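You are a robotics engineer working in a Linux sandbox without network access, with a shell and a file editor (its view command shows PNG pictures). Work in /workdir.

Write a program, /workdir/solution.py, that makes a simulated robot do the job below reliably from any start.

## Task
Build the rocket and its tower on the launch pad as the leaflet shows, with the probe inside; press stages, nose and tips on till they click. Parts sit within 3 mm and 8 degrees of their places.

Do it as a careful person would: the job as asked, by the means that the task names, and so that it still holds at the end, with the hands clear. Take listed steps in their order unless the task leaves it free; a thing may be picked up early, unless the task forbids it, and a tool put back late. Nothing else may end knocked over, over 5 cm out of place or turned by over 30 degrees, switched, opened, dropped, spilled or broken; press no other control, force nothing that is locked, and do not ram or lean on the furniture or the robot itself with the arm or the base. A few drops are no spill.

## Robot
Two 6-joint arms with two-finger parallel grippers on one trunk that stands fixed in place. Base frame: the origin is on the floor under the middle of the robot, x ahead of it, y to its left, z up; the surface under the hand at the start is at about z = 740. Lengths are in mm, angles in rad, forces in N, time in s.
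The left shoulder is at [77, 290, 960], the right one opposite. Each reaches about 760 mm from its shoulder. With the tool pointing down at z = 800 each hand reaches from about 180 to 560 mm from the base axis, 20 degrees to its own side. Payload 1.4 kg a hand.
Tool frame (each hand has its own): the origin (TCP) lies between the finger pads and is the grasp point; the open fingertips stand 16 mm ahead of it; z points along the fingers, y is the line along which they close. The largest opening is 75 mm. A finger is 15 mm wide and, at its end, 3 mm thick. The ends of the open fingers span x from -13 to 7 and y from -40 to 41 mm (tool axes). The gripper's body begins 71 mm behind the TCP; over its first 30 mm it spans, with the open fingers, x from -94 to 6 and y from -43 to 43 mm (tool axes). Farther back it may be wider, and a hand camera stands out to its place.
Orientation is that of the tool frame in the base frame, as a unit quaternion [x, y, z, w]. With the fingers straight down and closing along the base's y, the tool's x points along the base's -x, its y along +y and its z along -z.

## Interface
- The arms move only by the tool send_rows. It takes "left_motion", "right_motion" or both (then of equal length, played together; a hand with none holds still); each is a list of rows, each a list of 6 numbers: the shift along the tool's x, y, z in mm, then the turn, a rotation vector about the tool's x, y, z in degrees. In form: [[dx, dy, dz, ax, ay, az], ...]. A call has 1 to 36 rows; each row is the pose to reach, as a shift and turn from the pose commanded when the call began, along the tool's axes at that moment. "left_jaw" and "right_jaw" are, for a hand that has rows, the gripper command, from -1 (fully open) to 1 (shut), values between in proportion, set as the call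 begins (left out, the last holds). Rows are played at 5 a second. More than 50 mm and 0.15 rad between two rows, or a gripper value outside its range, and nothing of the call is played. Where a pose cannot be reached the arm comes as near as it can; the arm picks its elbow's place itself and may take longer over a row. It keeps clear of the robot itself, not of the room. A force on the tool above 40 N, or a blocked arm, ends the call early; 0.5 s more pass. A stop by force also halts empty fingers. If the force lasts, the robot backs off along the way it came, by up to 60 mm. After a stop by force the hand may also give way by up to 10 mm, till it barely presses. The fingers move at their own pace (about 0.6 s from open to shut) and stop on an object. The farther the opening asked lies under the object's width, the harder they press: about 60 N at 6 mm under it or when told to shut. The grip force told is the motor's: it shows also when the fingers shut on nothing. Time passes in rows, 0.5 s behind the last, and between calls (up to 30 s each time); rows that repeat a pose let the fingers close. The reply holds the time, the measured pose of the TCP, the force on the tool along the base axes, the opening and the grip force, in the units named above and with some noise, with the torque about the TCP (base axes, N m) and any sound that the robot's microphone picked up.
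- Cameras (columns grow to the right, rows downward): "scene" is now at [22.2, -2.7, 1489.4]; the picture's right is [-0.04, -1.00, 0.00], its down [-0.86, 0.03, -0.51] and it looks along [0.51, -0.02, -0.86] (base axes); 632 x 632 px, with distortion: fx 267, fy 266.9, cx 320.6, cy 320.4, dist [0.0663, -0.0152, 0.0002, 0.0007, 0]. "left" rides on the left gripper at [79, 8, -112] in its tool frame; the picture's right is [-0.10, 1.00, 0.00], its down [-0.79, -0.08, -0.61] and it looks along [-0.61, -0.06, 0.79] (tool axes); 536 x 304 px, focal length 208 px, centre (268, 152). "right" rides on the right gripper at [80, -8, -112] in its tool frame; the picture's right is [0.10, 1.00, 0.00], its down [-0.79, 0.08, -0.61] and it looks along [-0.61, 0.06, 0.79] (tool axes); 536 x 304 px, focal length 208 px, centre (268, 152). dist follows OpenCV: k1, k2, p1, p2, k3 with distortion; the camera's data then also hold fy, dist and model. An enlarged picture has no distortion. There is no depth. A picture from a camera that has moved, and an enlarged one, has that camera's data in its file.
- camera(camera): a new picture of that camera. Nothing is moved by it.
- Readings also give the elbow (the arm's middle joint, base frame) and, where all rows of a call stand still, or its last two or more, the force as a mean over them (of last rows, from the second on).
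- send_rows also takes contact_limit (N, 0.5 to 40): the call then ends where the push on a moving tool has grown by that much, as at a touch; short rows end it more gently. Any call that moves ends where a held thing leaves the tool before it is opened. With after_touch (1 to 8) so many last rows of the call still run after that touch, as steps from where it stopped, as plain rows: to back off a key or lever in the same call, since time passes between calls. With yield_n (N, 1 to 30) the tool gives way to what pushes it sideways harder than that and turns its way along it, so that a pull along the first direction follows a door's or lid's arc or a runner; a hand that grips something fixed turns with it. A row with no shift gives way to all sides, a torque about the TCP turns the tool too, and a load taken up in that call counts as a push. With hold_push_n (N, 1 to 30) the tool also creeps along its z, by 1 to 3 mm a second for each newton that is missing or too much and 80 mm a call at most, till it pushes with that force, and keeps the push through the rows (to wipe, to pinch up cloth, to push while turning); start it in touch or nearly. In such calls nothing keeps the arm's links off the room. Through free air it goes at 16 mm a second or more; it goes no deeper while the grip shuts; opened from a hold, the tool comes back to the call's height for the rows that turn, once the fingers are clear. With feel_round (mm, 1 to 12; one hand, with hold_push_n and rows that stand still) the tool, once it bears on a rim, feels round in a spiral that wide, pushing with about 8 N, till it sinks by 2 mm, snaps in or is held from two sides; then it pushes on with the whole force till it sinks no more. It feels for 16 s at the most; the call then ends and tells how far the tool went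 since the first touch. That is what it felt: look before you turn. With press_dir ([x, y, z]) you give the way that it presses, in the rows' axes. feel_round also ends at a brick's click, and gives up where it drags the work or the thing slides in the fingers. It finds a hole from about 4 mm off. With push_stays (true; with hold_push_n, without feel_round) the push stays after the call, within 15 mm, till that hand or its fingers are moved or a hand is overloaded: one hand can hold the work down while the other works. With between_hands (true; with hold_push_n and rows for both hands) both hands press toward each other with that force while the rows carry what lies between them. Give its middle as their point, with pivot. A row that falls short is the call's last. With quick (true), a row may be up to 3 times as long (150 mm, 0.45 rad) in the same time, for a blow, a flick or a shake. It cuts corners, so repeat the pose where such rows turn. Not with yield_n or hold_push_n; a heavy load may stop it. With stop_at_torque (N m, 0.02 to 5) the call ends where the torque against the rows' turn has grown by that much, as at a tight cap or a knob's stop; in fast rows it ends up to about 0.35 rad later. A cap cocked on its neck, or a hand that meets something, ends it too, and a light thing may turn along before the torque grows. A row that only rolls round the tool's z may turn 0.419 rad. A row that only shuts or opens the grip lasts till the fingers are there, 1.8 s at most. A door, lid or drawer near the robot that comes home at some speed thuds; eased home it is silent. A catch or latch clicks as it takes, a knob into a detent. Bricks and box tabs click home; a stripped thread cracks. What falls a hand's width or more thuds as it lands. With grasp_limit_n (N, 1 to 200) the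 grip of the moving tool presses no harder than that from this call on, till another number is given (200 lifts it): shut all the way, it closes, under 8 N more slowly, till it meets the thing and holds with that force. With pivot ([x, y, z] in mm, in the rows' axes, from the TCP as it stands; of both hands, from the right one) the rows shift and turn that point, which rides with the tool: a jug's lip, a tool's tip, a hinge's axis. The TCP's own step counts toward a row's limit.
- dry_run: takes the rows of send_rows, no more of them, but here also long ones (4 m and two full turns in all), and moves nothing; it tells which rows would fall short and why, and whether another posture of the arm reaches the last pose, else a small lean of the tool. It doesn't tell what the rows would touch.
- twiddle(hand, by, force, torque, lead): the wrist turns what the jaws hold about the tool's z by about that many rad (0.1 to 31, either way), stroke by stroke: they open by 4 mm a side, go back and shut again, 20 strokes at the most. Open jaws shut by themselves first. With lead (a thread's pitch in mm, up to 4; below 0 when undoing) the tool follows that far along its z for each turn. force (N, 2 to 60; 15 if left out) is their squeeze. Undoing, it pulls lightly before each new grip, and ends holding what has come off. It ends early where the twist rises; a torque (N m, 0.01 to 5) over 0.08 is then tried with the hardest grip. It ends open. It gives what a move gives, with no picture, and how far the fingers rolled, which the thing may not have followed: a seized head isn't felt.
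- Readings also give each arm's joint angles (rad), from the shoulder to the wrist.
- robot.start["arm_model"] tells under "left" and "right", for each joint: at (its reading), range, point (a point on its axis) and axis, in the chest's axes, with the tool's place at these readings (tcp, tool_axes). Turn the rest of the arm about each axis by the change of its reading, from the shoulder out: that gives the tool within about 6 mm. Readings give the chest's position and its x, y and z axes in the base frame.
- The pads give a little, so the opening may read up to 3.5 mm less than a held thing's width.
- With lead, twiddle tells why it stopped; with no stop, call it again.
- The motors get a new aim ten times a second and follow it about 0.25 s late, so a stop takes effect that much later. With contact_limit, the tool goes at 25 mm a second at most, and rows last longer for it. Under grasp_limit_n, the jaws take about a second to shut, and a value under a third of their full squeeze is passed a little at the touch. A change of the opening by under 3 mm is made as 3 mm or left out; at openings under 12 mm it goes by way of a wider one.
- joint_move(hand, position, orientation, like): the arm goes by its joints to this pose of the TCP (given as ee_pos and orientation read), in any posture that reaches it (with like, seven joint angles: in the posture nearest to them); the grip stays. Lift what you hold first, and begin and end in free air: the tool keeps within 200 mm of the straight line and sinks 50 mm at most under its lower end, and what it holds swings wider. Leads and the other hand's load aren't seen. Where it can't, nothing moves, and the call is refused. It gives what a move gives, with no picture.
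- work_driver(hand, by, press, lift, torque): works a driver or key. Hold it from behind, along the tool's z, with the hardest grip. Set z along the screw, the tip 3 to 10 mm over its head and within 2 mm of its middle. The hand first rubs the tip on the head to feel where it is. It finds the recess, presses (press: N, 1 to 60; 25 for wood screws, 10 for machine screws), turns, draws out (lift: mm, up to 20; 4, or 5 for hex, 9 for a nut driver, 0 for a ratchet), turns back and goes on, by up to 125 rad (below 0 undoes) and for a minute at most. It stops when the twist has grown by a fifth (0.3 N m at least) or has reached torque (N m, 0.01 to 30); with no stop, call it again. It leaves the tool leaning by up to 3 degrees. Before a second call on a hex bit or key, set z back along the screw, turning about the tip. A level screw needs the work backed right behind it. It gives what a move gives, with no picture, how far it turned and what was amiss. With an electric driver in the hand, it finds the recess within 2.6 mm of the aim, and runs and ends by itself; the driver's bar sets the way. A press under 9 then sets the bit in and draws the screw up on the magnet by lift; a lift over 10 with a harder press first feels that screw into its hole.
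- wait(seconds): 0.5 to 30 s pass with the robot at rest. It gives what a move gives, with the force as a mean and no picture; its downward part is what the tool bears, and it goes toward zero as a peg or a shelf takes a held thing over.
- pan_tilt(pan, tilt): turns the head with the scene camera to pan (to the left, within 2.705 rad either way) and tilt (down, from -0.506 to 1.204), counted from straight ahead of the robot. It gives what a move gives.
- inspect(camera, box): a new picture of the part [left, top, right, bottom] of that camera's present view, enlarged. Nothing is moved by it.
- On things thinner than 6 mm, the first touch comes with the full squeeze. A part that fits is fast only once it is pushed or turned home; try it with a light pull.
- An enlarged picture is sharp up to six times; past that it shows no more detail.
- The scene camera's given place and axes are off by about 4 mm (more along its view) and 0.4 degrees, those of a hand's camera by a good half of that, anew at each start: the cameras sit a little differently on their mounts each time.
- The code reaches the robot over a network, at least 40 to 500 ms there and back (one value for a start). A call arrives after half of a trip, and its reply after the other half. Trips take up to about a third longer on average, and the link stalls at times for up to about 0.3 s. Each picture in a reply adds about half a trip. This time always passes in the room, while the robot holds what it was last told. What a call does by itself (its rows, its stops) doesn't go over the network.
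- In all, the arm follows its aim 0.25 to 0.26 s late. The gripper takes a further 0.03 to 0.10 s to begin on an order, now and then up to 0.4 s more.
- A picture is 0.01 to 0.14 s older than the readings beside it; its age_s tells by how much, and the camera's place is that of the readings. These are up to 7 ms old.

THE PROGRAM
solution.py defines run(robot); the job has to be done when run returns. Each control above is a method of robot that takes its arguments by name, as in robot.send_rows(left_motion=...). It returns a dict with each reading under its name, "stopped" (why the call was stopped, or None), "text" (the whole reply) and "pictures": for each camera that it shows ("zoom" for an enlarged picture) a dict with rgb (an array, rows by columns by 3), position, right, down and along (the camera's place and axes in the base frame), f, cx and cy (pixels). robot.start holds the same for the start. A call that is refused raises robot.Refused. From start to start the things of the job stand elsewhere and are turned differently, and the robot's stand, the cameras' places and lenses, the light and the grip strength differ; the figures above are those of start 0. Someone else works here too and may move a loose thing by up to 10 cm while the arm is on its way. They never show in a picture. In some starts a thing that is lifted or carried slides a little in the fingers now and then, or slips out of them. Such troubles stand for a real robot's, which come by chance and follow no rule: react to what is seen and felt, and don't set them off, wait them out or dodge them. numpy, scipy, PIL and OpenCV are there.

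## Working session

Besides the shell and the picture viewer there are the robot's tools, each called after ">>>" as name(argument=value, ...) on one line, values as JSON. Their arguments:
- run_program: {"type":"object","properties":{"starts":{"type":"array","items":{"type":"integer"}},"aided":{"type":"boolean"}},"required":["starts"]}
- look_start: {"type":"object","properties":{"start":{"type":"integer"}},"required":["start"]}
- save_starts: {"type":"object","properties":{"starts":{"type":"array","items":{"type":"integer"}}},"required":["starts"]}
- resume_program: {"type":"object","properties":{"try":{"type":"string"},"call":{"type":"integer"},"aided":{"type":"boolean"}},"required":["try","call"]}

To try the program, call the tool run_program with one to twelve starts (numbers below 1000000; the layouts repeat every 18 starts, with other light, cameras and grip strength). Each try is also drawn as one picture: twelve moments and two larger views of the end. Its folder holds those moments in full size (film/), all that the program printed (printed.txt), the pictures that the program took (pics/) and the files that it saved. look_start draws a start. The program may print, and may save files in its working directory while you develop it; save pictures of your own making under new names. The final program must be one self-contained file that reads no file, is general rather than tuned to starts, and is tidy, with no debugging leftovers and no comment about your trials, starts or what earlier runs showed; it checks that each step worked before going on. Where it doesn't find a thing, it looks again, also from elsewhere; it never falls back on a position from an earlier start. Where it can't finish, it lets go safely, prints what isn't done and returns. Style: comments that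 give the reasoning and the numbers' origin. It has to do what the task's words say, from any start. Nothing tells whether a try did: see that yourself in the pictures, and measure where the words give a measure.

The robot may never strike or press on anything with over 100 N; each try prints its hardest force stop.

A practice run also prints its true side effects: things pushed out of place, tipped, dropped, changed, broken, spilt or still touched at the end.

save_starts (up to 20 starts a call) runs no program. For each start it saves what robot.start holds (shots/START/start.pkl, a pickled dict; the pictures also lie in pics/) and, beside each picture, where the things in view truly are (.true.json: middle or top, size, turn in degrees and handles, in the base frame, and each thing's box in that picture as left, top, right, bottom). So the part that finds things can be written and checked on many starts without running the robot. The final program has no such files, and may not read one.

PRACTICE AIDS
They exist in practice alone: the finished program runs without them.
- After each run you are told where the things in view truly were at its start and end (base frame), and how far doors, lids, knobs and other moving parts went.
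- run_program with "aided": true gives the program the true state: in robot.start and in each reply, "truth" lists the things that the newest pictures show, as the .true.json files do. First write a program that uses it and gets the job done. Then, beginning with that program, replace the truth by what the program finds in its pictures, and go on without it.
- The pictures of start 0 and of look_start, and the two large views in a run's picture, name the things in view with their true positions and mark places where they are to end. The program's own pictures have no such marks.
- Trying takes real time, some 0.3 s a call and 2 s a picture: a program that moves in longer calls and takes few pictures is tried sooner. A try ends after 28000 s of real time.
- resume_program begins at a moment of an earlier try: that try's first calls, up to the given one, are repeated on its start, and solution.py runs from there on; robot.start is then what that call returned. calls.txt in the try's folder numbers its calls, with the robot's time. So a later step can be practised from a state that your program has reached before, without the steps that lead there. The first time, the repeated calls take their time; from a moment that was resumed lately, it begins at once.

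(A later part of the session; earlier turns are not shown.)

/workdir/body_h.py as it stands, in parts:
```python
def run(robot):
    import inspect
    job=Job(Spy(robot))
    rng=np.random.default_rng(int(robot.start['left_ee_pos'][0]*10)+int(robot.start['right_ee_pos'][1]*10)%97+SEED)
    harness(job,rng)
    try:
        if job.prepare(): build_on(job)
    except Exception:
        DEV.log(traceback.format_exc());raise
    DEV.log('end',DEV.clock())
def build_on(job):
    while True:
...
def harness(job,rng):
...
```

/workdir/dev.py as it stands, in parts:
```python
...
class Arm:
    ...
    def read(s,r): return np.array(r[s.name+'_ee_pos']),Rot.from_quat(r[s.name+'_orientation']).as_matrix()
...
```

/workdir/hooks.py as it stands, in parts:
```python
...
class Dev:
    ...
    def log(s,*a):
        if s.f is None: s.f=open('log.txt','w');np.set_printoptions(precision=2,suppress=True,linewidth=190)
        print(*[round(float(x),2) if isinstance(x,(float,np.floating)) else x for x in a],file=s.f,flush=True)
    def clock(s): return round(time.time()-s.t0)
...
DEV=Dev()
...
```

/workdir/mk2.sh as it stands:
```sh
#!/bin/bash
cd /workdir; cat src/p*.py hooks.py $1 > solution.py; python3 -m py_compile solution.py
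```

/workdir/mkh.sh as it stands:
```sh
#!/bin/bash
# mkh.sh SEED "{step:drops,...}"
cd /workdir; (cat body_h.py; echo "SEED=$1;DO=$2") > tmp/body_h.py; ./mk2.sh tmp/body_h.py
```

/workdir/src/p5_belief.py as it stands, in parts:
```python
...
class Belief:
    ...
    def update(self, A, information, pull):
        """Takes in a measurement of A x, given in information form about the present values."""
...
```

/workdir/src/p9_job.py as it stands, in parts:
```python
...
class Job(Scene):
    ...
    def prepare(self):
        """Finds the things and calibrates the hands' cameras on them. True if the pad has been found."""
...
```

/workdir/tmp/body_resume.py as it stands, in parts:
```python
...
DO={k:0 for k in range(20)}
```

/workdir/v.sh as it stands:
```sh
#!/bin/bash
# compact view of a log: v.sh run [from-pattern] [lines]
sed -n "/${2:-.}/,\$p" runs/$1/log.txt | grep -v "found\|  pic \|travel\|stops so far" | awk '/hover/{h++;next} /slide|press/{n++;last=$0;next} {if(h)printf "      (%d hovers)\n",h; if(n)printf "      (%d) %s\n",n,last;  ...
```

```bash
cd /workdir && W=150 ./v.sh $(ls -t runs | head -1) "" 40
```

```text
== step 14 pick collar left cost 21.59 lean 23 at [438. 188. 769.] table short 0.0 t 2038 call 975
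!! SETBACK the collar is not where it was
== recover ['collar']
== step 14 pick collar left cost 22.05 lean 7 at [437. 189. 768.] table short 0.0 t 2079 call 980
 centred after 1 [ 0.05 0.32 0.14 -0.71 0.06 -1.11]
== step 14 deliver collar left cost 21.74 lean 46 at [ 307. -252. 768.] table short 0.0 t 2118 call 990
 put down [-0. 0.79 0.15 2.62 0.92 2. ] [-1.5, 2.1, 0.6]
== step 14 pick collar right cost 16.79 lean -39 at [ 311. -267. 767.] table short 0.0 t 2167 call 999
 centred after 1 [ 0.23 0.43 0.19 -0.64 1.02 -0.71]
== step 14 deliver collar right cost 11.37 lean 54 at [ 499. -263. 771.] table short 0.0 t 2213 call 1011
 put down [ 0.29 0.71 -0.13 -2.52 -0.53 2.03] [0.3, -0.3, 1.0]
== step 14 pick collar right cost 1.97 lean 23 at [ 487. -262. 761.] seat short 0 t 2254 call 1020
 centred after 2 [-0.48 -0.18 0.08 1.76 -0.05 -0.47]
== step 14 deliver collar right cost 1.41 lean 22 at [506. -72. 880.] seat short 0 t 2266 call 1030
 (7 hovers)
 landed [-0.47 0.42 6.39] [ 0.04 0.99 -1.25] F [0.5, 0.1, 0.9]
 (1) slide 4 [-0.87 0.37 0.37] [-0.08 0.95 -0.01] F [1.6, 0.3, 3.2]
 slid [-0.25 0.15 1.05] [ 0. 0.83 -0.09] F [0.8, -0.1, 2.8]
 !! heard: snap
 (1) press 12 [ 0.07 -0.76 -2.44] [-0.15 0.86 -0.11] F [1.3, 0.4, 12.3]
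 left [ 0.2 0.15 -0.17] [ 0.08 -0.1 -0.02] F [-1.2, -0.4, 0.1]
end 2323 []
```

```bash
cd /workdir && python3 - <<'P'
s=open('body_h.py').read()
s=s.replace("    harness(job,rng)\n    try:\n        if job.prepare()","""    if not DO:
        w=np.array([1]+[.4]*4+[.25]*4+[.3]*4+[.8,1,.8,.8,1,1,1]);hit=rng.choice(20,5,replace=False,p=w/w.sum())
        DO.update({k:int(k in hit) for k in range(20)})
    harness(job,rng)
    try:
        if job.prepare()""")
s=s.replace("    DEV.log('end',DEV.clock())\n","    DEV.log('end',DEV.clock())\n",1)
open('body_h.py','w').write(s)
P
./mkh.sh 12 "{}"
```

```text
(no output)
```

>>> run_program(starts=[4,5,6,7,8,9,10,11,12,13,14,15], aided=true)

```text
start 4: the program ran to its end; ended at 1816 s after 1037 calls; force stops 0; side effects: none; picture: runs/057_start4/film.png
truly, at the start (base frame, mm): rocket tail middle [303.0, 76.0, 774.0], turned 105.0 degrees; rocket fin middle [211.0, -80.0, 766.0], turned 8.0 degrees; rocket fin middle [217.0, -116.0, 766.0], turned 8.0 degrees; rocket fin middle [222.0, -152.0, 766.0], turned 8.0 degrees; rocket fin middle [227.0, -187.0, 766.0], turned 8.0 degrees; space probe middle [498.0, 254.0, 755.0], turned 124.0 degrees; side booster middle [301.0, -201.0, 777.0], turned 129.0 degrees; side booster middle [476.0, -265.0, 777.0], turned 67.0 degrees; side booster middle [403.0, -586.0, 777.0], turned -76.0 degrees; side booster middle [242.0, -372.0, 777.0], turned 133.0 degrees; launch tower middle [482.0, 74.0, 817.0], turned -118.0 degrees; tower arm middle [401.0, -269.0, 746.0], turned 139.0 degrees; lower tank middle [378.0, 111.0, 767.0], turned 15.0 degrees; tapered collar middle [301.0, 284.0, 755.0], turned 54.0 degrees; upper tank middle [290.0,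 156.0, 759.0], turned 176.0 degrees; nose cone middle [295.0, -11.0, 758.0], turned -58.0 degrees
truly, at the end (base frame, mm): rocket tail middle [410.0, -119.0, 787.0], turned 90.0 degrees; rocket fin middle [446.0, -119.0, 791.0], turned 0.0 degrees; rocket fin middle [409.0, -83.0, 791.0], turned 90.0 degrees; rocket fin middle [410.0, -155.0, 791.0], turned -90.0 degrees; rocket fin middle [374.0, -119.0, 791.0], turned -180.0 degrees; side booster middle [377.0, -86.0, 790.0], turned -178.0 degrees; side booster middle [443.0, -152.0, 790.0], turned 24.0 degrees; side booster middle [443.0, -86.0, 790.0], turned 14.0 degrees; side booster middle [376.0, -152.0, 790.0], turned -79.0 degrees; launch tower middle [410.0, -29.0, 830.0], turned -180.0 degrees; tower arm middle [410.0, -57.0, 898.0], turned -90.0 degrees; lower tank middle [410.0, -119.0, 840.0], turned 47.0 degrees; tapered collar middle [410.0, -119.0, 874.0], turned 68.0 degrees; upper tank middle [410.0, -119.0, 899.0], turned 178.0 degrees; nose cone middle [410.0, -119.0, 939.0], turned 66.0 degrees; booster tip middle [443.0, -86.0, 833.0], turned 11.0 degrees
Setback: DROP fin
Setback: the fin is not in the hand
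Setback: the fin is not between the fingers
Setback: the fin is not between the fingers
Setback: the fin is not between the fingers
Setback: the fin has been pushed aside
Setback: the fin is not where it was
Setback: DROP booster
Setback: the booster is not in the hand
Setback: the booster does not show in the hand
Setback: the booster is not where it was let go
Setback: DROP upper tank
Setback: the upper tank is not in the hand
Setback: the right arm was stopped on its way
Setback: DROP tower
Setback: the tower is not in the hand
Setback: DROP tower arm
Setback: the tower arm is not in the hand
drops [1, 7, 15, 18, 19]

start 5: the program ran to its end; ended at 2384 s after 1206 calls; force stops 0; side effects: none; picture: runs/057_start5/film.png
truly, at the start (base frame, mm): rocket tail middle [683.0, -109.0, 774.0], turned 178.0 degrees; rocket fin middle [381.0, -34.0, 766.0], turned 0.0 degrees; rocket fin middle [381.0, -70.0, 766.0], turned 0.0 degrees; rocket fin middle [381.0, -106.0, 766.0], turned 0.0 degrees; rocket fin middle [381.0, -142.0, 766.0], turned 0.0 degrees; space probe middle [452.0, 137.0, 755.0], turned -102.0 degrees; side booster middle [430.0, -370.0, 777.0], turned -134.0 degrees; side booster middle [411.0, -434.0, 777.0], turned 132.0 degrees; side booster middle [647.0, -247.0, 777.0], turned -112.0 degrees; launch tower middle [631.0, 95.0, 817.0], turned -73.0 degrees; tower arm middle [495.0, -320.0, 746.0], turned -7.0 degrees; lower tank middle [568.0, 262.0, 767.0], turned 72.0 degrees; tapered collar middle [555.0, 60.0, 755.0], turned 1.0 degrees; upper tank middle [458.0, 57.0, 759.0], turned 10.0 degrees; nose cone middle [398.0, 223.0, 758.0], turned -156.0 degrees; booster tip middle [409.0, -253.0, 754.0],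 turned -68.0 degrees
truly, at the end (base frame, mm): rocket tail middle [561.0, -119.0, 787.0], turned -179.0 degrees; rocket fin middle [560.0, -83.0, 791.0], turned 91.0 degrees; rocket fin middle [524.0, -121.0, 792.0], turned -174.0 degrees; space probe middle [452.0, 137.0, 755.0], turned -102.0 degrees; side booster middle [594.0, -86.0, 790.0], turned -61.0 degrees; side booster middle [594.0, -152.0, 790.0], turned 138.0 degrees; side booster middle [527.0, -152.0, 790.0], turned 37.0 degrees; side booster middle [527.0, -86.0, 790.0], turned -144.0 degrees; launch tower middle [560.0, -35.0, 831.0], turned 0.0 degrees; tower arm middle [561.0, -69.0, 896.0], turned -90.0 degrees; lower tank middle [561.0, -119.0, 840.0], turned 42.0 degrees; tapered collar middle [561.0, -119.0, 874.0], turned -61.0 degrees; nose cone middle [398.0, 223.0, 758.0], turned -156.0 degrees; booster tip middle [594.0, -152.0, 833.0], turned 66.0 degrees; booster tip middle [527.0, -86.0, 833.0], turned 106.0 degrees; booster tip middle [527.0, -152.0, 833.0], turned -127.0 degrees
Setback: the tail has slid in the fingers
Setback: DROP fin
Setback: the fin is not in the hand
Setback: DROP tip
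Setback: the tip is not in the hand
Setback: DROP upper tank
Setback: the upper tank is not in the hand
Setback: no way is found to fit the upper tank
Setback: no way is found to fit the upper tank
Setback: no way is found to fit the upper tank
Setback: no way is found to fit the upper tank
Setback: no way is found to fit the upper tank
Setback: no way is found to fit the upper tank
FAILED 15 upper tank
Setback: DROP tower
Setback: the tower is not in the hand
drops [3, 10, 15, 18]

start 6: the program ran to its end; ended at 2825 s after 1181 calls; force stops 0; side effects: none; picture: runs/057_start6/film.png
truly, at the start (base frame, mm): rocket tail middle [433.0, 404.0, 774.0], turned 124.0 degrees; rocket fin middle [347.0, 230.0, 766.0], turned -3.0 degrees; rocket fin middle [345.0, 194.0, 766.0], turned -3.0 degrees; rocket fin middle [343.0, 159.0, 766.0], turned -3.0 degrees; rocket fin middle [341.0, 123.0, 766.0], turned -3.0 degrees; space probe middle [547.0, 204.0, 755.0], turned 62.0 degrees; side booster middle [505.0, -444.0, 777.0], turned 55.0 degrees; side booster middle [357.0, 28.0, 777.0], turned 1.0 degrees; side booster middle [343.0, -53.0, 777.0], turned 28.0 degrees; side booster middle [418.0, -283.0, 777.0], turned -77.0 degrees; launch tower middle [665.0, 153.0, 817.0], turned -54.0 degrees; tower arm middle [536.0, -160.0, 746.0], turned -71.0 degrees; lower tank middle [648.0, 222.0, 767.0], turned 23.0 degrees; tapered collar middle [320.0, 344.0, 755.0], turned 86.0 degrees; upper tank middle [439.0, 211.0, 759.0], turned 88.0 degrees; nose cone middle [668.0, -1.0, 758.0], turned -21.0 degrees
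truly, at the end (base frame, mm): rocket tail middle [510.0, 31.0, 787.0], turned 90.0 degrees; rocket fin middle [474.0, 30.0, 792.0], turned 180.0 degrees; rocket fin middle [511.0, -6.0, 792.0], turned -90.0 degrees; rocket fin middle [510.0, 67.0, 791.0], turned 90.0 degrees; rocket fin middle [546.0, 31.0, 791.0], turned 0.0 degrees; side booster middle [477.0, 64.0, 790.0], turned 63.0 degrees; side booster middle [544.0, -2.0, 790.0], turned 11.0 degrees; side booster middle [542.0, 64.0, 791.0], turned 124.0 degrees; side booster middle [477.0, -2.0, 790.0], turned 25.0 degrees; launch tower middle [574.0, 70.0, 813.0], turned -75.0 degrees; tower arm middle [534.0, -160.0, 746.0], turned -72.0 degrees; lower tank middle [510.0, 31.0, 840.0], turned -19.0 degrees; tapered collar middle [510.0, 31.0, 874.0], turned 106.0 degrees; upper tank middle [510.0, 31.0, 899.0], turned 85.0 degrees; nose cone middle [510.0, 31.0, 939.0], turned 171.0 degrees; booster tip middle [539.0, 62.0, 834.0], turned -97.0 degrees
Setback: DROP tip
Setback: the tip is not in the hand
Setback: DROP tip
Setback: the tip is not in the hand
Setback: no way is found to fit the tip
Setback: no hand gets at the tip
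Setback: no way is found to fit the tip
Setback: no hand gets at the tip
Setback: no way is found to fit the tip
Setback: no hand gets at the tip
Setback: no way is found to fit the tip
Setback: no hand gets at the tip
FAILED 12 tip
Setback: the collar is not between the fingers
Setback: DROP probe
Setback: the probe is not in the hand
Setback: the probe is not where it was
Setback: DROP tower
Setback: the tower is not in the hand
Setback: no way is found to fit the tower
Setback: no way is found to fit the tower
Setback: no way is found to fit the tower
Setback: no way is found to fit the tower
Setback: no way is found to fit the tower
Setback: the tower is not where it was
Setback: no way is found to fit the tower
FAILED 18 tower
drops [10, 11, 16, 18]

start 7: the program ran to its end; ended at 2713 s after 1199 calls; force stops 0; side effects: rocket upper on the floor; picture: runs/057_start7/film.png
truly, at the start (base frame, mm): rocket tail middle [307.0, 127.0, 774.0], turned -125.0 degrees; rocket fin middle [214.0, 12.0, 766.0], turned 34.0 degrees; rocket fin middle [234.0, -18.0, 766.0], turned 34.0 degrees; rocket fin middle [254.0, -48.0, 766.0], turned 34.0 degrees; rocket fin middle [273.0, -78.0, 766.0], turned 34.0 degrees; space probe middle [534.0, 118.0, 755.0], turned 82.0 degrees; side booster middle [363.0, -201.0, 777.0], turned -5.0 degrees; side booster middle [453.0, -246.0, 777.0], turned 166.0 degrees; side booster middle [206.0, -229.0, 777.0], turned 85.0 degrees; side booster middle [524.0, -148.0, 777.0], turned 32.0 degrees; launch tower middle [484.0, 162.0, 817.0], turned -116.0 degrees; tower arm middle [525.0, -350.0, 746.0], turned -115.0 degrees; lower tank middle [401.0, 115.0, 767.0], turned 74.0 degrees; tapered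 collar middle [520.0, 283.0, 755.0], turned -177.0 degrees; upper tank middle [261.0, 321.0, 759.0], turned 170.0 degrees; nose cone middle [535.0, -54.0, 758.0], turned 98.0 degrees
truly, at the end (base frame, mm): rocket tail middle [410.0, -69.0, 787.0], turned -90.0 degrees; rocket fin middle [410.0, -106.0, 791.0], turned -90.0 degrees; rocket fin middle [410.0, -33.0, 791.0], turned 90.0 degrees; rocket fin middle [374.0, -69.0, 791.0], turned -180.0 degrees; rocket fin middle [446.0, -70.0, 791.0], turned 0.0 degrees; space probe middle [534.0, 118.0, 755.0], turned 82.0 degrees; side booster middle [377.0, -35.0, 790.0], turned 13.0 degrees; side booster middle [444.0, -102.0, 790.0], turned 123.0 degrees; side booster middle [377.0, -103.0, 790.0], turned -125.0 degrees; side booster middle [444.0, -36.0, 790.0], turned 61.0 degrees; launch tower middle [410.0, 20.0, 830.0], turned -180.0 degrees; tower arm middle [410.0, -8.0, 898.0], turned -90.0 degrees; lower tank middle [410.0, -69.0, 840.0], turned 127.0 degrees; tapered collar middle [410.0, -69.0, 874.0], turned 125.0 degrees; nose cone middle [535.0, -54.0, 758.0], turned 98.0 degrees; booster tip middle [444.0, -36.0, 833.0], turned 51.0 degrees
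Setback: DROP tail
Setback: the tail is not in the hand
Setback: DROP fin
Setback: the fin is not in the hand
Setback: DROP fin
Setback: the fin is not in the hand
Setback: the fin is not where it was
Setback: the fin is not where it was
Setback: the fin is not where it was
Setback: the fin has been pushed aside
Setback: the left arm was stopped on its way
Setback: the tip is not where it was
Setback: DROP upper tank
Setback: the upper tank is not in the hand
Setback: no way is found to fit the upper tank
Setback: no way is found to fit the upper tank
Setback: no way is found to fit the upper tank
Setback: no way is found to fit the upper tank
Setback: no way is found to fit the upper tank
Setback: no way is found to fit the upper tank
FAILED 15 upper tank
Setback: the tower has slid in the fingers
Setback: DROP tower arm
Setback: the tower arm is not in the hand
drops [0, 2, 4, 15, 19]

start 8: the program ran to its end; ended at 1851 s after 930 calls; force stops 0; side effects: none; picture: runs/057_start8/film.png
truly, at the start (base frame, mm): rocket tail middle [350.0, 298.0, 774.0], turned -97.0 degrees; rocket fin middle [301.0, 18.0, 766.0], turned 13.0 degrees; rocket fin middle [309.0, -17.0, 766.0], turned 13.0 degrees; rocket fin middle [317.0, -52.0, 766.0], turned 13.0 degrees; rocket fin middle [325.0, -87.0, 766.0], turned 13.0 degrees; space probe middle [252.0, 257.0, 755.0], turned -45.0 degrees; side booster middle [336.0, -185.0, 777.0], turned -150.0 degrees; side booster middle [401.0, -259.0, 777.0], turned -175.0 degrees; side booster middle [273.0, -299.0, 777.0], turned -62.0 degrees; side booster middle [392.0, -360.0, 777.0], turned -156.0 degrees; launch tower middle [473.0, 121.0, 817.0], turned -74.0 degrees; tower arm middle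 [503.0, -315.0, 746.0], turned 172.0 degrees; lower tank middle [447.0, 206.0, 767.0], turned -26.0 degrees; tapered collar middle [394.0, 417.0, 755.0], turned -51.0 degrees; upper tank middle [552.0, 228.0, 759.0], turned 160.0 degrees; nose cone middle [539.0, 125.0, 758.0], turned 131.0 degrees
truly, at the end (base frame, mm): rocket tail middle [461.0, -69.0, 787.0], turned -88.0 degrees; rocket fin middle [462.0, -105.0, 791.0], turned -87.0 degrees; rocket fin middle [458.0, -123.0, 756.0], turned -90.0 degrees; rocket fin middle [459.0, -33.0, 791.0], turned 92.0 degrees; rocket fin middle [497.0, -68.0, 791.0], turned 2.0 degrees; side booster middle [494.0, -102.0, 790.0], turned 68.0 degrees; side booster middle [494.0, -36.0, 790.0], turned 163.0 degrees; side booster middle [427.0, -36.0, 790.0], turned 168.0 degrees; side booster middle [428.0, -102.0, 790.0], turned 100.0 degrees; launch tower middle [460.0, 19.0, 830.0], turned 180.0 degrees; tower arm middle [460.0, -10.0, 898.0], turned -90.0 degrees; lower tank middle [461.0, -69.0, 840.0], turned 24.0 degrees; tapered collar middle [461.0, -69.0, 874.0], turned -97.0 degrees; upper tank middle [461.0, -69.0, 899.0], turned 114.0 degrees; nose cone middle [461.0, -69.0, 939.0], turned 15.0 degrees; booster tip middle [494.0, -102.0, 833.0], turned 96.0 degrees
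Setback: DROP fin
Setback: the fin is not in the hand
Setback: no way is found to fit the fin
Setback: no hand gets at the fin
Setback: no way is found to fit the fin
Setback: no hand gets at the fin
Setback: no way is found to fit the fin
Setback: no hand gets at the fin
Setback: no way is found to fit the fin
Setback: no hand gets at the fin
FAILED 4 fin
Setback: DROP booster
Setback: the booster is not in the hand
Setback: DROP lower tank
Setback: the lower tank is not in the hand
Setback: DROP collar
Setback: the collar is not in the hand
drops [3, 6, 13, 14]

start 9: the program ran to its end; ended at 3469 s after 1423 calls; force stops 0; side effects: rocket upper on the floor; picture: runs/057_start9/film.png
truly, at the start (base frame, mm): rocket tail middle [698.0, 159.0, 774.0], turned -31.0 degrees; rocket fin middle [381.0, 99.0, 766.0], turned 6.0 degrees; rocket fin middle [385.0, 64.0, 766.0], turned 6.0 degrees; rocket fin middle [389.0, 28.0, 766.0], turned 6.0 degrees; rocket fin middle [393.0, -8.0, 766.0], turned 6.0 degrees; space probe middle [455.0, 126.0, 755.0], turned 95.0 degrees; side booster middle [425.0, -164.0, 777.0], turned -119.0 degrees; side booster middle [429.0, -416.0, 777.0], turned 16.0 degrees; side booster middle [470.0, -320.0, 777.0], turned 97.0 degrees; side booster middle [521.0, -352.0, 777.0], turned 92.0 degrees; launch tower middle [564.0, 237.0, 817.0], turned -97.0 degrees; tower arm middle [525.0, -103.0, 746.0], turned 8.0 degrees; lower tank middle [666.0, 332.0, 767.0], turned -98.0 degrees; tapered collar middle [442.0, 388.0, 755.0], turned 33.0 degrees; upper tank middle [324.0, 170.0, 759.0], turned 5.0 degrees; nose cone middle [391.0, 250.0, 758.0], turned 163.0 degrees
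truly, at the end (base frame, mm): rocket tail middle [561.0, 30.0, 787.0], turned -90.0 degrees; rocket fin middle [561.0, 67.0, 791.0], turned 90.0 degrees; rocket fin middle [524.0, 30.0, 791.0], turned -180.0 degrees; rocket fin middle [560.0, -6.0, 791.0], turned -90.0 degrees; space probe middle [455.0, 126.0, 755.0], turned 95.0 degrees; side booster middle [593.0, -2.0, 790.0], turned -108.0 degrees; side booster middle [527.0, -2.0, 790.0], turned 67.0 degrees; side booster middle [527.0, 64.0, 790.0], turned 107.0 degrees; side booster middle [594.0, 64.0, 790.0], turned -56.0 degrees; launch tower middle [561.0, 115.0, 831.0], turned -90.0 degrees; tower arm middle [562.0, 81.0, 896.0], turned -90.0 degrees; lower tank middle [561.0, 30.0, 840.0], turned -97.0 degrees; tapered collar middle [561.0, 30.0, 874.0], turned 144.0 degrees; nose cone middle [391.0, 250.0, 758.0], turned 163.0 degrees; booster tip middle [527.0, 64.0, 833.0], turned -69.0 degrees; booster tip middle [594.0, 64.0, 833.0], turned 55.0 degrees
Setback: DROP booster
Setback: the booster is not in the hand
Setback: the tip is not where it was
Setback: DROP tip
Setback: the tip is not in the hand
Setback: no way is found to fit the tip
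Setback: the tip has been pushed aside
Setback: no way is found to fit the tip
Setback: the tip has been pushed aside
Setback: no way is found to fit the tip
Setback: the tip has been pushed aside
Setback: DROP collar
Setback: the collar is not in the hand
Setback: DROP upper tank
Setback: the upper tank is not in the hand
Setback: no way is found to fit the upper tank
Setback: no way is found to fit the upper tank
Setback: no way is found to fit the upper tank
Setback: no way is found to fit the upper tank
Setback: no way is found to fit the upper tank
Setback: no way is found to fit the upper tank
FAILED 15 upper tank
Setback: DROP tower arm
Setback: the tower arm is not in the hand
drops [5, 12, 14, 15, 19]

start 10: the program ran to its end; ended at 3783 s after 1103 calls; force stops 0; side effects: rocket tail on the floor; rocket tip on the floor; picture: runs/057_start10/film.png
truly, at the start (base frame, mm): rocket tail middle [424.0, 344.0, 774.0], turned 56.0 degrees; rocket fin middle [360.0, 144.0, 766.0], turned -23.0 degrees; rocket fin middle [346.0, 111.0, 766.0], turned -23.0 degrees; rocket fin middle [332.0, 78.0, 766.0], turned -23.0 degrees; rocket fin middle [317.0, 45.0, 766.0], turned -23.0 degrees; space probe middle [624.0, 170.0, 755.0], turned 123.0 degrees; side booster middle [496.0, -276.0, 777.0], turned -25.0 degrees; side booster middle [506.0, -76.0, 777.0], turned -118.0 degrees; side booster middle [577.0, -124.0, 777.0], turned 39.0 degrees; side booster middle [333.0, -120.0, 777.0], turned -86.0 degrees; launch tower middle [456.0, 200.0, 817.0], turned -109.0 degrees; tower arm middle [523.0, -187.0, 746.0], turned 175.0 degrees; lower tank middle [391.0, 257.0, 767.0], turned 150.0 degrees; tapered collar middle [377.0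, 441.0, 755.0], turned -3.0 degrees; upper tank middle [576.0, 283.0, 759.0], turned -108.0 degrees; nose cone middle [530.0, 407.0, 758.0], turned -121.0 degrees
truly, at the end (base frame, mm): rocket fin middle [360.0, 144.0, 766.0], turned -23.0 degrees; rocket fin middle [346.0, 111.0, 766.0], turned -23.0 degrees; rocket fin middle [332.0, 78.0, 766.0], turned -23.0 degrees; rocket fin middle [317.0, 45.0, 766.0], turned -23.0 degrees; space probe middle [624.0, 170.0, 755.0], turned 123.0 degrees; side booster middle [477.0, -2.0, 790.0], turned 18.0 degrees; side booster middle [477.0, 64.0, 790.0], turned -109.0 degrees; side booster middle [544.0, 64.0, 790.0], turned 59.0 degrees; side booster middle [544.0, -2.0, 790.0], turned -67.0 degrees; launch tower middle [510.0, 115.0, 831.0], turned -90.0 degrees; tower arm middle [509.0, 82.0, 896.0], turned -90.0 degrees; lower tank middle [391.0, 257.0, 767.0], turned 150.0 degrees; upper tank middle [576.0, 283.0, 759.0], turned -108.0 degrees; booster tip middle [544.0, 64.0, 833.0], turned 98.0 degrees; booster tip middle [477.0, 64.0, 833.0], turned 81.0 degrees; booster tip middle [544.0, -2.0, 833.0], turned 140.0 degrees
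Setback: DROP tail
Setback: the tail is not in the hand
Setback: no way is found to fit the tail
Setback: no way is found to fit the tail
Setback: no way is found to fit the tail
Setback: no way is found to fit the tail
Setback: no way is found to fit the tail
Setback: no way is found to fit the tail
FAILED 0 tail
Setback: the tip is not where it was
Setback: DROP tip
Setback: the tip is not in the hand
Setback: no way is found to fit the tip
Setback: no way is found to fit the tip
Setback: no way is found to fit the tip
Setback: no way is found to fit the tip
Setback: no way is found to fit the tip
Setback: no way is found to fit the tip
FAILED 12 tip
drops [0, 11]

start 11: the program ran to its end; ended at 2834 s after 1414 calls; force stops 0; side effects: rocket fin on the floor; picture: runs/057_start11/film.png
truly, at the start (base frame, mm): rocket tail middle [341.0, 137.0, 774.0], turned -121.0 degrees; rocket fin middle [361.0, -20.0, 766.0], turned 14.0 degrees; rocket fin middle [370.0, -55.0, 766.0], turned 14.0 degrees; rocket fin middle [379.0, -90.0, 766.0], turned 14.0 degrees; rocket fin middle [388.0, -125.0, 766.0], turned 14.0 degrees; space probe middle [626.0, 148.0, 755.0], turned 153.0 degrees; side booster middle [471.0, -394.0, 777.0], turned -119.0 degrees; side booster middle [359.0, -316.0, 777.0], turned -101.0 degrees; side booster middle [679.0, 21.0, 777.0], turned 73.0 degrees; side booster middle [550.0, -323.0, 777.0], turned 125.0 degrees; launch tower middle [656.0, 204.0, 817.0], turned -111.0 degrees; tower arm middle [632.0, -181.0, 746.0], turned -66.0 degrees; lower tank middle [521.0, 370.0, 767.0], turned 17.0 degrees; tapered collar middle [464.0, 137.0, 755.0], turned -81.0 degrees; upper tank middle [462.0, 282.0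, 759.0], turned -66.0 degrees; nose cone middle [651.0, 301.0, 758.0], turned -35.0 degrees
truly, at the end (base frame, mm): rocket tail middle [560.0, -19.0, 787.0], turned 180.0 degrees; rocket fin middle [560.0, 17.0, 791.0], turned 90.0 degrees; rocket fin middle [560.0, -55.0, 791.0], turned -90.0 degrees; side booster middle [594.0, -53.0, 790.0], turned -140.0 degrees; side booster middle [527.0, 14.0, 790.0], turned -84.0 degrees; side booster middle [527.0, -53.0, 790.0], turned 63.0 degrees; side booster middle [593.0, 14.0, 790.0], turned -170.0 degrees; launch tower middle [560.0, 69.0, 830.0], turned -90.0 degrees; tower arm middle [561.0, 40.0, 898.0], turned -90.0 degrees; lower tank middle [560.0, -19.0, 840.0], turned 0.0 degrees; tapered collar middle [560.0, -19.0, 874.0], turned -95.0 degrees; upper tank middle [560.0, -19.0, 899.0], turned -61.0 degrees; nose cone middle [560.0, -19.0, 939.0], turned 68.0 degrees; booster tip middle [593.0, 14.0, 833.0], turned 146.0 degrees; booster tip middle [527.0, -53.0, 833.0], turned -155.0 degrees; booster tip middle [527.0, 14.0, 833.0], turned -71.0 degrees
Setback: DROP tail
Setback: the tail is not in the hand
Setback: DROP fin
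Setback: the fin is not in the hand
Setback: the fin has been laid down unseen
Setback: no way is found to fit the fin
Setback: no way is found to fit the fin
Setback: no way is found to fit the fin
Setback: no way is found to fit the fin
Setback: no way is found to fit the fin
Setback: no way is found to fit the fin
FAILED 4 fin
Setback: DROP booster
Setback: the booster is not in the hand
Setback: DROP collar
Setback: the collar is not in the hand
Setback: DROP upper tank
Setback: the upper tank is not in the hand
drops [0, 3, 7, 14, 15]

start 12: the program ran to its end; ended at 2817 s after 1223 calls; force stops 0; side effects: rocket tank on the floor; picture: runs/057_start12/film.png
truly, at the start (base frame, mm): rocket tail middle [637.0, 117.0, 774.0], turned 80.0 degrees; rocket fin middle [348.0, 7.0, 766.0], turned 6.0 degrees; rocket fin middle [352.0, -29.0, 766.0], turned 6.0 degrees; rocket fin middle [355.0, -65.0, 766.0], turned 6.0 degrees; rocket fin middle [359.0, -100.0, 766.0], turned 6.0 degrees; space probe middle [409.0, 367.0, 755.0], turned 20.0 degrees; side booster middle [346.0, -160.0, 777.0], turned 129.0 degrees; side booster middle [503.0, -166.0, 777.0], turned -40.0 degrees; side booster middle [531.0, -348.0, 777.0], turned -43.0 degrees; side booster middle [589.0, -137.0, 777.0], turned 147.0 degrees; launch tower middle [524.0, 153.0, 817.0], turned -126.0 degrees; tower arm middle [521.0, -466.0, 746.0], turned -176.0 degrees; lower tank middle [354.0, 122.0, 767.0], turned 65.0 degrees; tapered collar middle [402.0, 232.0, 755.0], turned 18.0 degrees; upper tank middle [339.0, 370.0, 759.0], turned -114.0 degrees; nose cone middle [560.0, 381.0, 758.0], turned -117.0 degrees
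truly, at the end (base frame, mm): rocket tail middle [510.0, -19.0, 787.0], turned 90.0 degrees; rocket fin middle [546.0, -19.0, 791.0], turned 0.0 degrees; rocket fin middle [510.0, 17.0, 791.0], turned 90.0 degrees; rocket fin middle [510.0, -55.0, 791.0], turned -90.0 degrees; rocket fin middle [474.0, -20.0, 791.0], turned -180.0 degrees; space probe middle [409.0, 367.0, 755.0], turned 20.0 degrees; side booster middle [543.0, -52.0, 790.0], turned 150.0 degrees; side booster middle [477.0, 15.0, 790.0], turned -120.0 degrees; side booster middle [543.0, 14.0, 790.0], turned 7.0 degrees; side booster middle [477.0, -52.0, 790.0], turned 168.0 degrees; launch tower middle [510.0, 65.0, 831.0], turned -90.0 degrees; tower arm middle [510.0, 32.0, 896.0], turned -90.0 degrees; lower tank middle [452.0, 291.0, 27.0], turned 155.0 degrees; tapered collar middle [402.0, 232.0, 755.0], turned 18.0 degrees; upper tank middle [339.0, 370.0, 759.0], turned -114.0 degrees; nose cone middle [560.0, 381.0, 758.0], turned -117.0 degrees
Setback: the fin has slipped out
Setback: the fin is not in the hand
Setback: the fin has been laid down unseen
Setback: no way is found to fit the fin
Setback: DROP fin
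Setback: the fin is not in the hand
Setback: the fin has slid in the fingers
Setback: the booster has slipped out
Setback: the booster is not in the hand
Setback: the tip is not where it was
Setback: DROP lower tank
Setback: the lower tank is not in the hand
Setback: no way is found to fit the lower tank
Setback: no way is found to fit the lower tank
Setback: no way is found to fit the lower tank
Setback: no way is found to fit the lower tank
Setback: no way is found to fit the lower tank
Setback: no way is found to fit the lower tank
FAILED 13 lower tank
Setback: DROP tower arm
Setback: the tower arm is not in the hand
drops [1, 4, 13, 19]

start 13: the program ran to its end; ended at 2766 s after 1267 calls; force stops 0; side effects: rocket fin on the floor; picture: runs/057_start13/film.png
truly, at the start (base frame, mm): rocket tail middle [570.0, 344.0, 774.0], turned -101.0 degrees; rocket fin middle [436.0, 158.0, 766.0], turned -1.0 degrees; rocket fin middle [435.0, 122.0, 766.0], turned -1.0 degrees; rocket fin middle [434.0, 86.0, 766.0], turned -1.0 degrees; rocket fin middle [433.0, 50.0, 766.0], turned -1.0 degrees; space probe middle [384.0, 263.0, 755.0], turned -5.0 degrees; side booster middle [506.0, 210.0, 777.0], turned -43.0 degrees; side booster middle [402.0, -1.0, 777.0], turned -103.0 degrees; side booster middle [579.0, -209.0, 777.0], turned 98.0 degrees; side booster middle [690.0, -45.0, 777.0], turned -73.0 degrees; launch tower middle [687.0, 201.0, 817.0], turned -68.0 degrees; tower arm middle [612.0, -86.0, 746.0], turned 174.0 degrees; lower tank middle [415.0, 467.0, 767.0], turned 87.0 degrees; tapered collar middle [332.0, 366.0, 755.0], turned -138.0 degrees; upper tank middle [489.0, 288.0, 759.0], turned -42.0 degrees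; nose cone middle [690.0, 340.0, 758.0], turned 83.0 degrees
truly, at the end (base frame, mm): rocket tail middle [560.0, 31.0, 787.0], turned -180.0 degrees; side booster middle [594.0, -2.0, 790.0], turned -72.0 degrees; side booster middle [594.0, 64.0, 790.0], turned -29.0 degrees; side booster middle [527.0, 64.0, 790.0], turned 85.0 degrees; side booster middle [527.0, -2.0, 790.0], turned -73.0 degrees; launch tower middle [701.0, 247.0, 752.0], turned -133.0 degrees; tower arm middle [612.0, -86.0, 746.0], turned 174.0 degrees; lower tank middle [560.0, 31.0, 840.0], turned 36.0 degrees; tapered collar middle [560.0, 31.0, 874.0], turned 105.0 degrees; upper tank middle [560.0, 31.0, 899.0], turned 131.0 degrees; nose cone middle [560.0, 31.0, 939.0], turned -36.0 degrees; booster tip middle [527.0, 64.0, 833.0], turned -60.0 degrees; booster tip middle [527.0, -2.0, 833.0], turned 113.0 degrees; booster tip middle [594.0, -2.0, 833.0], turned 113.0 degrees; booster tip middle [594.0, 64.0, 833.0], turned -161.0 degrees; launch pad middle [560.0, 50.0, 755.0], turned -90.0 degrees
Setback: the tail is not where it was
Setback: DROP fin
Setback: the fin is not in the hand
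Setback: DROP fin
Setback: the fin is not in the hand
Setback: no way is found to fit the fin
Setback: no way is found to fit the fin
Setback: no way is found to fit the fin
Setback: no way is found to fit the fin
Setback: no way is found to fit the fin
Setback: no way is found to fit the fin
FAILED 4 fin
Setback: DROP booster
Setback: the booster is not in the hand
Setback: DROP tip
Setback: the tip is not in the hand
Setback: the lower tank has slid in the fingers
Setback: DROP upper tank
Setback: the upper tank is not in the hand
Setback: the tower is not where it was
Setback: the tower has been pushed aside
Setback: no way is found to fit the tower
Setback: the tower has been pushed aside
Setback: no way is found to fit the tower
Setback: the tower has been pushed aside
Setback: no way is found to fit the tower
Setback: the tower has been pushed aside
Setback: no way is found to fit the tower
FAILED 18 tower
drops [2, 4, 6, 10, 15]

start 14: the program ran to its end; ended at 2522 s after 968 calls; force stops 0; side effects: rocket tank on the floor; picture: runs/057_start14/film.png
truly, at the start (base frame, mm): rocket tail middle [386.0, 240.0, 774.0], turned 155.0 degrees; rocket fin middle [347.0, 121.0, 766.0], turned -5.0 degrees; rocket fin middle [344.0, 85.0, 766.0], turned -5.0 degrees; rocket fin middle [341.0, 49.0, 766.0], turned -5.0 degrees; rocket fin middle [338.0, 13.0, 766.0], turned -5.0 degrees; space probe middle [303.0, 319.0, 755.0], turned -147.0 degrees; side booster middle [362.0, -260.0, 777.0], turned -122.0 degrees; side booster middle [658.0, -42.0, 777.0], turned -34.0 degrees; side booster middle [653.0, -248.0, 777.0], turned 180.0 degrees; side booster middle [350.0, -63.0, 777.0], turned 170.0 degrees; launch tower middle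 [463.0, 241.0, 817.0], turned -78.0 degrees; tower arm middle [643.0, -120.0, 746.0], turned 8.0 degrees; lower tank middle [338.0, 476.0, 767.0], turned -2.0 degrees; tapered collar middle [575.0, 325.0, 755.0], turned 167.0 degrees; upper tank middle [676.0, 74.0, 759.0], turned 180.0 degrees; nose cone middle [431.0, 470.0, 758.0], turned 42.0 degrees
truly, at the end (base frame, mm): rocket tail middle [510.0, 31.0, 787.0], turned 89.0 degrees; rocket fin middle [509.0, -5.0, 791.0], turned -91.0 degrees; rocket fin middle [510.0, 68.0, 791.0], turned 89.0 degrees; rocket fin middle [546.0, 31.0, 791.0], turned -1.0 degrees; rocket fin middle [474.0, 32.0, 791.0], turned 179.0 degrees; space probe middle [303.0, 319.0, 755.0], turned -147.0 degrees; side booster middle [544.0, -2.0, 790.0], turned -102.0 degrees; side booster middle [477.0, -2.0, 790.0], turned -114.0 degrees; side booster middle [477.0, 64.0, 790.0], turned 157.0 degrees; side booster middle [544.0, 64.0, 790.0], turned -106.0 degrees; launch tower middle [510.0, 115.0, 831.0], turned -90.0 degrees; tower arm middle [509.0, 82.0, 896.0], turned -90.0 degrees; tapered collar middle [575.0, 325.0, 755.0], turned 167.0 degrees; upper tank middle [676.0, 74.0, 759.0], turned 180.0 degrees; booster tip middle [477.0, -2.0, 833.0], turned 134.0 degrees; booster tip middle [544.0, 64.0, 833.0], turned -171.0 degrees
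Setback: DROP booster
Setback: the booster is not in the hand
Setback: DROP lower tank
Setback: the lower tank is not in the hand
Setback: no way is found to fit the lower tank
Setback: no way is found to fit the lower tank
Setback: no way is found to fit the lower tank
Setback: no way is found to fit the lower tank
Setback: no way is found to fit the lower tank
Setback: no way is found to fit the lower tank
FAILED 13 lower tank
drops [8, 13]

start 15: the program ran to its end; ended at 1424 s after 843 calls; force stops 0; side effects: none; picture: runs/057_start15/film.png
truly, at the start (base frame, mm): rocket tail middle [390.0, 144.0, 774.0], turned -4.0 degrees; rocket fin middle [441.0, -7.0, 766.0], turned -2.0 degrees; rocket fin middle [440.0, -43.0, 766.0], turned -2.0 degrees; rocket fin middle [439.0, -79.0, 766.0], turned -2.0 degrees; rocket fin middle [438.0, -115.0, 766.0], turned -2.0 degrees; space probe middle [416.0, 59.0, 755.0], turned 138.0 degrees; side booster middle [621.0, -240.0, 777.0], turned -101.0 degrees; side booster middle [333.0, -45.0, 777.0], turned 148.0 degrees; side booster middle [583.0, -133.0, 777.0], turned -39.0 degrees; side booster middle [555.0, -246.0, 777.0], turned -108.0 degrees; launch tower middle [522.0, 131.0, 817.0], turned -105.0 degrees; tower arm middle [383.0, -267.0, 746.0], turned -89.0 degrees; lower tank middle [486.0, 377.0, 767.0], turned 113.0 degrees; tapered collar middle [651.0, 310.0, 755.0], turned 143.0 degrees; upper tank middle [720.0, 227.0, 759.0], turned 65.0 degrees; nose cone middle [421.0, 239.0, 758.0], turned -170.0 degrees
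truly, at the end (base frame, mm): rocket tail middle [560.0, -19.0, 787.0], turned -90.0 degrees; rocket fin middle [561.0, 17.0, 791.0], turned 90.0 degrees; rocket fin middle [524.0, -19.0, 791.0], turned 180.0 degrees; rocket fin middle [560.0, -55.0, 791.0], turned -90.0 degrees; space probe middle [416.0, 59.0, 755.0], turned 138.0 degrees; side booster middle [527.0, -52.0, 790.0], turned -73.0 degrees; side booster middle [594.0, -52.0, 790.0], turned 169.0 degrees; side booster middle [594.0, 14.0, 790.0], turned -18.0 degrees; side booster middle [527.0, 14.0, 790.0], turned -131.0 degrees; launch tower middle [560.0, 65.0, 831.0], turned -90.0 degrees; tower arm middle [560.0, 32.0, 896.0], turned -90.0 degrees; lower tank middle [560.0, -19.0, 840.0], turned 124.0 degrees; tapered collar middle [781.0, 341.0, 755.0], turned 149.0 degrees; upper tank middle [720.0, 227.0, 759.0], turned 65.0 degrees; booster tip middle [527.0, -52.0, 833.0], turned 101.0 degrees; booster tip middle [594.0, 14.0, 833.0], turned 49.0 degrees
Setback: DROP tail
Setback: the tail is not in the hand
Setback: DROP fin
Setback: the fin is not in the hand
Setback: DROP fin
Setback: the fin is not in the hand
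Setback: DROP collar
Setback: the collar is not in the hand
Setback: no way is found to fit the collar
Setback: no hand gets at the collar
Setback: no way is found to fit the collar
Setback: no hand gets at the collar
Setback: no way is found to fit the collar
Setback: no hand gets at the collar
Setback: no way is found to fit the collar
Setback: no hand gets at the collar
FAILED 14 collar
drops [0, 1, 4, 14]
```

```bash
cd /workdir; for s in 7 9 10 12; do echo "--- $s"; grep -B7 -A6 "tip is not where it was" runs/057_start$s/log.txt | grep -v travel | cut -c1-120 | grep "==\|found\|err\|SETBACK" | head -8; done; for s in 4 7; do echo "--- $s"; grep -B12 -A2 "arm was stopped" runs/057_start$s/log.txt | grep -v "  pic"| cut -c1-170; done
```

```text
--- 7
== step 9 pick tip right cost 1.63 lean 23 at [ 412. -422.  761.] seat short 0 t 1564 call 511
      pic err tower arm [-5.99 -7.34  0.2 ] tilt 0.0 0
!! SETBACK the tip is not where it was
== recover ['tip']
      pic err tower arm [-6.06 -7.35  0.21] tilt 0.0 0
  found tip [ 405.89 -479.42  740.  ] 1.0 was [ 412.37 -425.03  740.  ]
== step 9 pick tip right cost 1.61 lean 23 at [ 403. -478.  761.] seat short 0 t 1582 call 518
--- 9
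== step 9 pick tip left cost 3.39 lean 30 at [ 386. -113.  761.] seat short 0 t 1382 call 489
      pic err tower arm [ 1.39 -1.16  0.29] tilt 0.0 0
!! SETBACK the tip is not where it was
== recover ['tip']
      pic err tower arm [ 1.48 -1.11  0.29] tilt 0.0 0
  found tip [347.31 -75.44 740.  ] 1.0 was [ 388.92 -116.32  740.  ]
--- 10
== step 10 pick tip right cost 2.86 lean 30 at [ 592. -249.  761.] seat short 0 t 4271 call 566
      pic err tower arm [ 0.17 -4.36  0.24] tilt 0.0 0
!! SETBACK the tip is not where it was
== recover ['tip']
      pic err tower arm [ 0.17 -4.34  0.24] tilt 0.0 0
  found tip [ 538.12 -276.31  740.  ] 1.0 was [ 596.05 -248.72  739.99]
--- 12
== step 11 pick tip right cost 5.7 lean 45 at [ 710. -267.  760.] seat short 0 t 1782 call 643
!! SETBACK the tip is not where it was
== recover ['tip']
  found tip [ 658.72 -209.19  740.  ] 1.0 was [ 715.39 -264.96  740.  ]
      pic err tower arm [7.26 0.78 0.23] tilt 0.0 0
--- 4
== recover []
!! SETBACK the upper tank is not in the hand
== recover ['upper tank']
  found upper tank [230.55 159.55 740.  ] 1.0 was -
== step 15 pick upper tank right cost 2.61 lean 38 at [235. 157. 762.] seat short 0 t 2248 call 754
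    travel 25 [133 131 131 134 128 114 100  87  73  60  48  37  21]
    ## 758 send_rows right hand out of reach, approached as far as the arm can: row 3 (row 3: the arm would meet the robot's body; short by 3.0 mm and 0.0 rad)
!! SETBACK the right arm was stopped on its way
== recover []
--- 7
    slid [-0.39 -0.01  0.2 ] [-0.03  0.29  0.05] F [-2.0, -2.1, 0.3]
    left [-0.25 -0.04 -0.1 ] [ 0.17 -0.06 -0.06] F [1.7, 1.8, -0.3]
== step 8 pick booster left cost 1.59 lean 37 at [ 203. -228.  803.] seat short 0 t 1454 call 471
    travel 73 [121 145 151 157 155 150 142 134 127 123 124 131 143 160 174 174 174 174 174 174 174 174 174 172 170 167 165 163 162 162 161 161 162 162 163 164 128]
    travel 86 [145 174 174 174 174 174 174 174 174 174 174 174 174 174 174 174 174 174 174 174 174 174 174 174 174 174 174 174 174 174 174 174 174 174 161 141 121 127 105
    ## 478 send_rows left hand out of reach, approached as far as the arm can: row 3 (row 3: the arm would meet the robot's body; short by 9.0 mm and 0.0 rad)
!! SETBACK the left arm was stopped on its way
== recover []
```

```bash
cd /workdir && echo "--- 11"; W=150 ./v.sh 057_start11 "DROP fin" 22; echo "--- 12"; W=150 ./v.sh 057_start12 "slipped out" 22;  echo "--- 13"; grep -B12 -A22 "tower is not where it was" runs/057_start13/log.txt | grep -v travel | cut -c1-140 | grep "==\|found\|err\|SETBACK\|slid"; grep "found tower \|found upper" runs/057_start13/log.txt runs/057_start5/log.txt
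```

```text
--- 11
== DROP fin [ 427.07 -130.03 848.29] call 216
!! SETBACK DROP fin
== recover []
!! SETBACK the fin is not in the hand
== recover ['fin']
== step 3 pick fin right cost 22.24 lean 23 at [ 515. -148. 761.] table short 0.0 t 681 call 221
 slid fin 0.53 0.7 [-1.13 1.34 -3.98 1.38 2.04 -0.15]
 centred after 1 [-0.3 -0.14 -0. -1.4 0.31 -0.39]
 lifted False [-0.51 0.64 -0.65 -0.57 0.13 0.4 ] 38.6
== hand over right G [-0.71 0. -0.71] [33. 0. 21.5] at [438.67 39.1 885.31] [7.46 7.55 7.61] call 231
 slid fin 0.43 0.89 [ 0.4 -0.1 2.35 -3.03 -0.55 0.17]
 centred after 1 [-0.17 0.41 -0.24 -1.58 0.11 -0.01]
!! no hand over [inf inf inf inf inf inf]
!! SETBACK the fin has been laid down unseen
== recover ['fin']
 !! heard: thud
== step 3 pick fin right cost 4.96 lean -15 at [390. -97. 777.] seat short 0 t 922 call 308
 slid fin 0.09 0.99 [ 0.12 -0.56 0.17 -0.3 0.45 -0.3 ]
 centred after 2 [-0.32 -0.96 0.29 0.32 -0.31 0.08]
== step 3 deliver fin right cost 2.69 lean -16 at [564. -75. 802.] seat short 0 t 933 call 317
 (10 hovers)
 landed [ 0.12 -0.39 38.89] [-0.65 -0.52 -0.33] F [2.5, 0.4, -0.2]
--- 12
!! SETBACK the fin has slipped out
== recover []
!! SETBACK the fin is not in the hand
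== recover ['fin']
== step 1 pick fin left cost 22.22 lean 19 at [394. 55. 762.] table short 0.0 t 370 call 83
 centred after 1 [-0.47 0.57 -0.09 -1.39 -0.18 -0.3 ]
 lifted False [-0.51 -0.77 -0.77 -0.15 -0.06 -1.13] 38.5
== hand over left G [-0.71 0. -0.71] [33. 0. 21.5] at [369.74 29.37 899. ] [8.81 8.98 9.02] call 93
 centred after 1 [-0.55 0.1 0.25 -0.52 0.95 0.25]
!! no hand over [inf inf inf inf inf inf]
!! SETBACK the fin has been laid down unseen
== recover ['fin']
== recover ['fin']
== step 1 pick fin right cost 13.76 lean 53 at [ 434. -259. 779.] table short 0.0 t 537 call 145
 centred after 1 [ 0.3 0.06 0.45 1.34 0.73 -0.57]
== step 1 deliver fin right cost 11.73 lean -37 at [ 281. -568. 770.] table short 0.0 t 552 call 154
 put down [ 0.43 0.06 0.24 -1.64 1.67 2.62] [-0.7, 0.2, 2.4]
== step 1 pick fin right cost 2.03 lean 30 at [ 291. -561. 770.] seat short 6 t 576 call 164
 centred after 2 [-0.94 0.6 0.21 -0.48 0.25 -0.27]
== step 1 deliver fin right cost 2.2 lean 28 at [557. -17. 801.] seat short 6 t 590 call 175
 (12 hovers)
 landed [ 0.8 0.52 38.29] [-0.43 -0.09 0.32] F [-0.7, -0.7, 0.6]
--- 13
!! SETBACK DROP upper tank
== recover []
!! SETBACK the upper tank is not in the hand
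== recover ['upper tank']
      pic err tower arm [3.04 8.   0.25] tilt 0.01 0
  found upper tank [709.85 176.73 759.24] -0.01 was -
== step 15 pick tower left cost 8.0 lean 53 at [681. 208. 831.] table short 0.0 t 3405 call 1022
!! SETBACK the tower is not where it was
== recover ['tower']
  found tower [663.4 214.3 752. ] 0.0 was [686.82 210.53 739.99]
      pic err tower arm [3.33 7.85 0.25] tilt 0.01 0
== step 15 pick upper tank left cost 17.1 lean 52 at [718. 174. 765.] table short 0.0 t 3463 call 1038
    slid upper tank 0.74 0.91 [-1.64 -0.33 -0.1  -0.56 -0.   -1.31]
      pic err upper tank [-0.26 10.76 -0.06] tilt 89.86 90
      pic err upper tank [-0.2  10.76 -0.11] tilt 89.86 90
      pic err upper tank [-0.07 11.8   0.54] tilt 89.4 90
== step 15 deliver upper tank left cost 15.34 lean 52 at [ 401. -132.  766.] table short 0.0 t 3513 call 1047
runs/057_start13/log.txt:  found upper tank [493.18 287.19 740.  ] 1.0 was -
runs/057_start13/log.txt:  found tower arm [644.42 -91.8  740.  ] 1.0 was -
runs/057_start13/log.txt:  found tower [692.43 199.58 740.  ] 1.0 was -
runs/057_start13/log.txt:  found upper tank [709.85 176.73 759.24] -0.01 was -
runs/057_start13/log.txt:  found tower [663.4 214.3 752. ] 0.0 was [686.82 210.53 739.99]
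runs/057_start13/log.txt:  found tower [647.03 209.9  752.  ] -0.0 was -
runs/057_start13/log.txt:  found tower [667.96 229.91 752.42] 0.03 was -
runs/057_start13/log.txt:  found tower [650.09 205.27 752.  ] 0.0 was -
runs/057_start13/log.txt:  found tower [648.24 199.75 752.  ] -0.0 was -
runs/057_start5/log.txt:  found upper tank [456.91  60.52 740.  ] 1.0 was -
runs/057_start5/log.txt:  found tower arm [ 466.15 -313.2   740.  ] 1.0 was -
runs/057_start5/log.txt:  found tower [630.88  98.26 740.  ] 1.0 was -
runs/057_start5/log.txt:  found tower [434.06 -66.35 752.  ] 0.0 was -
```

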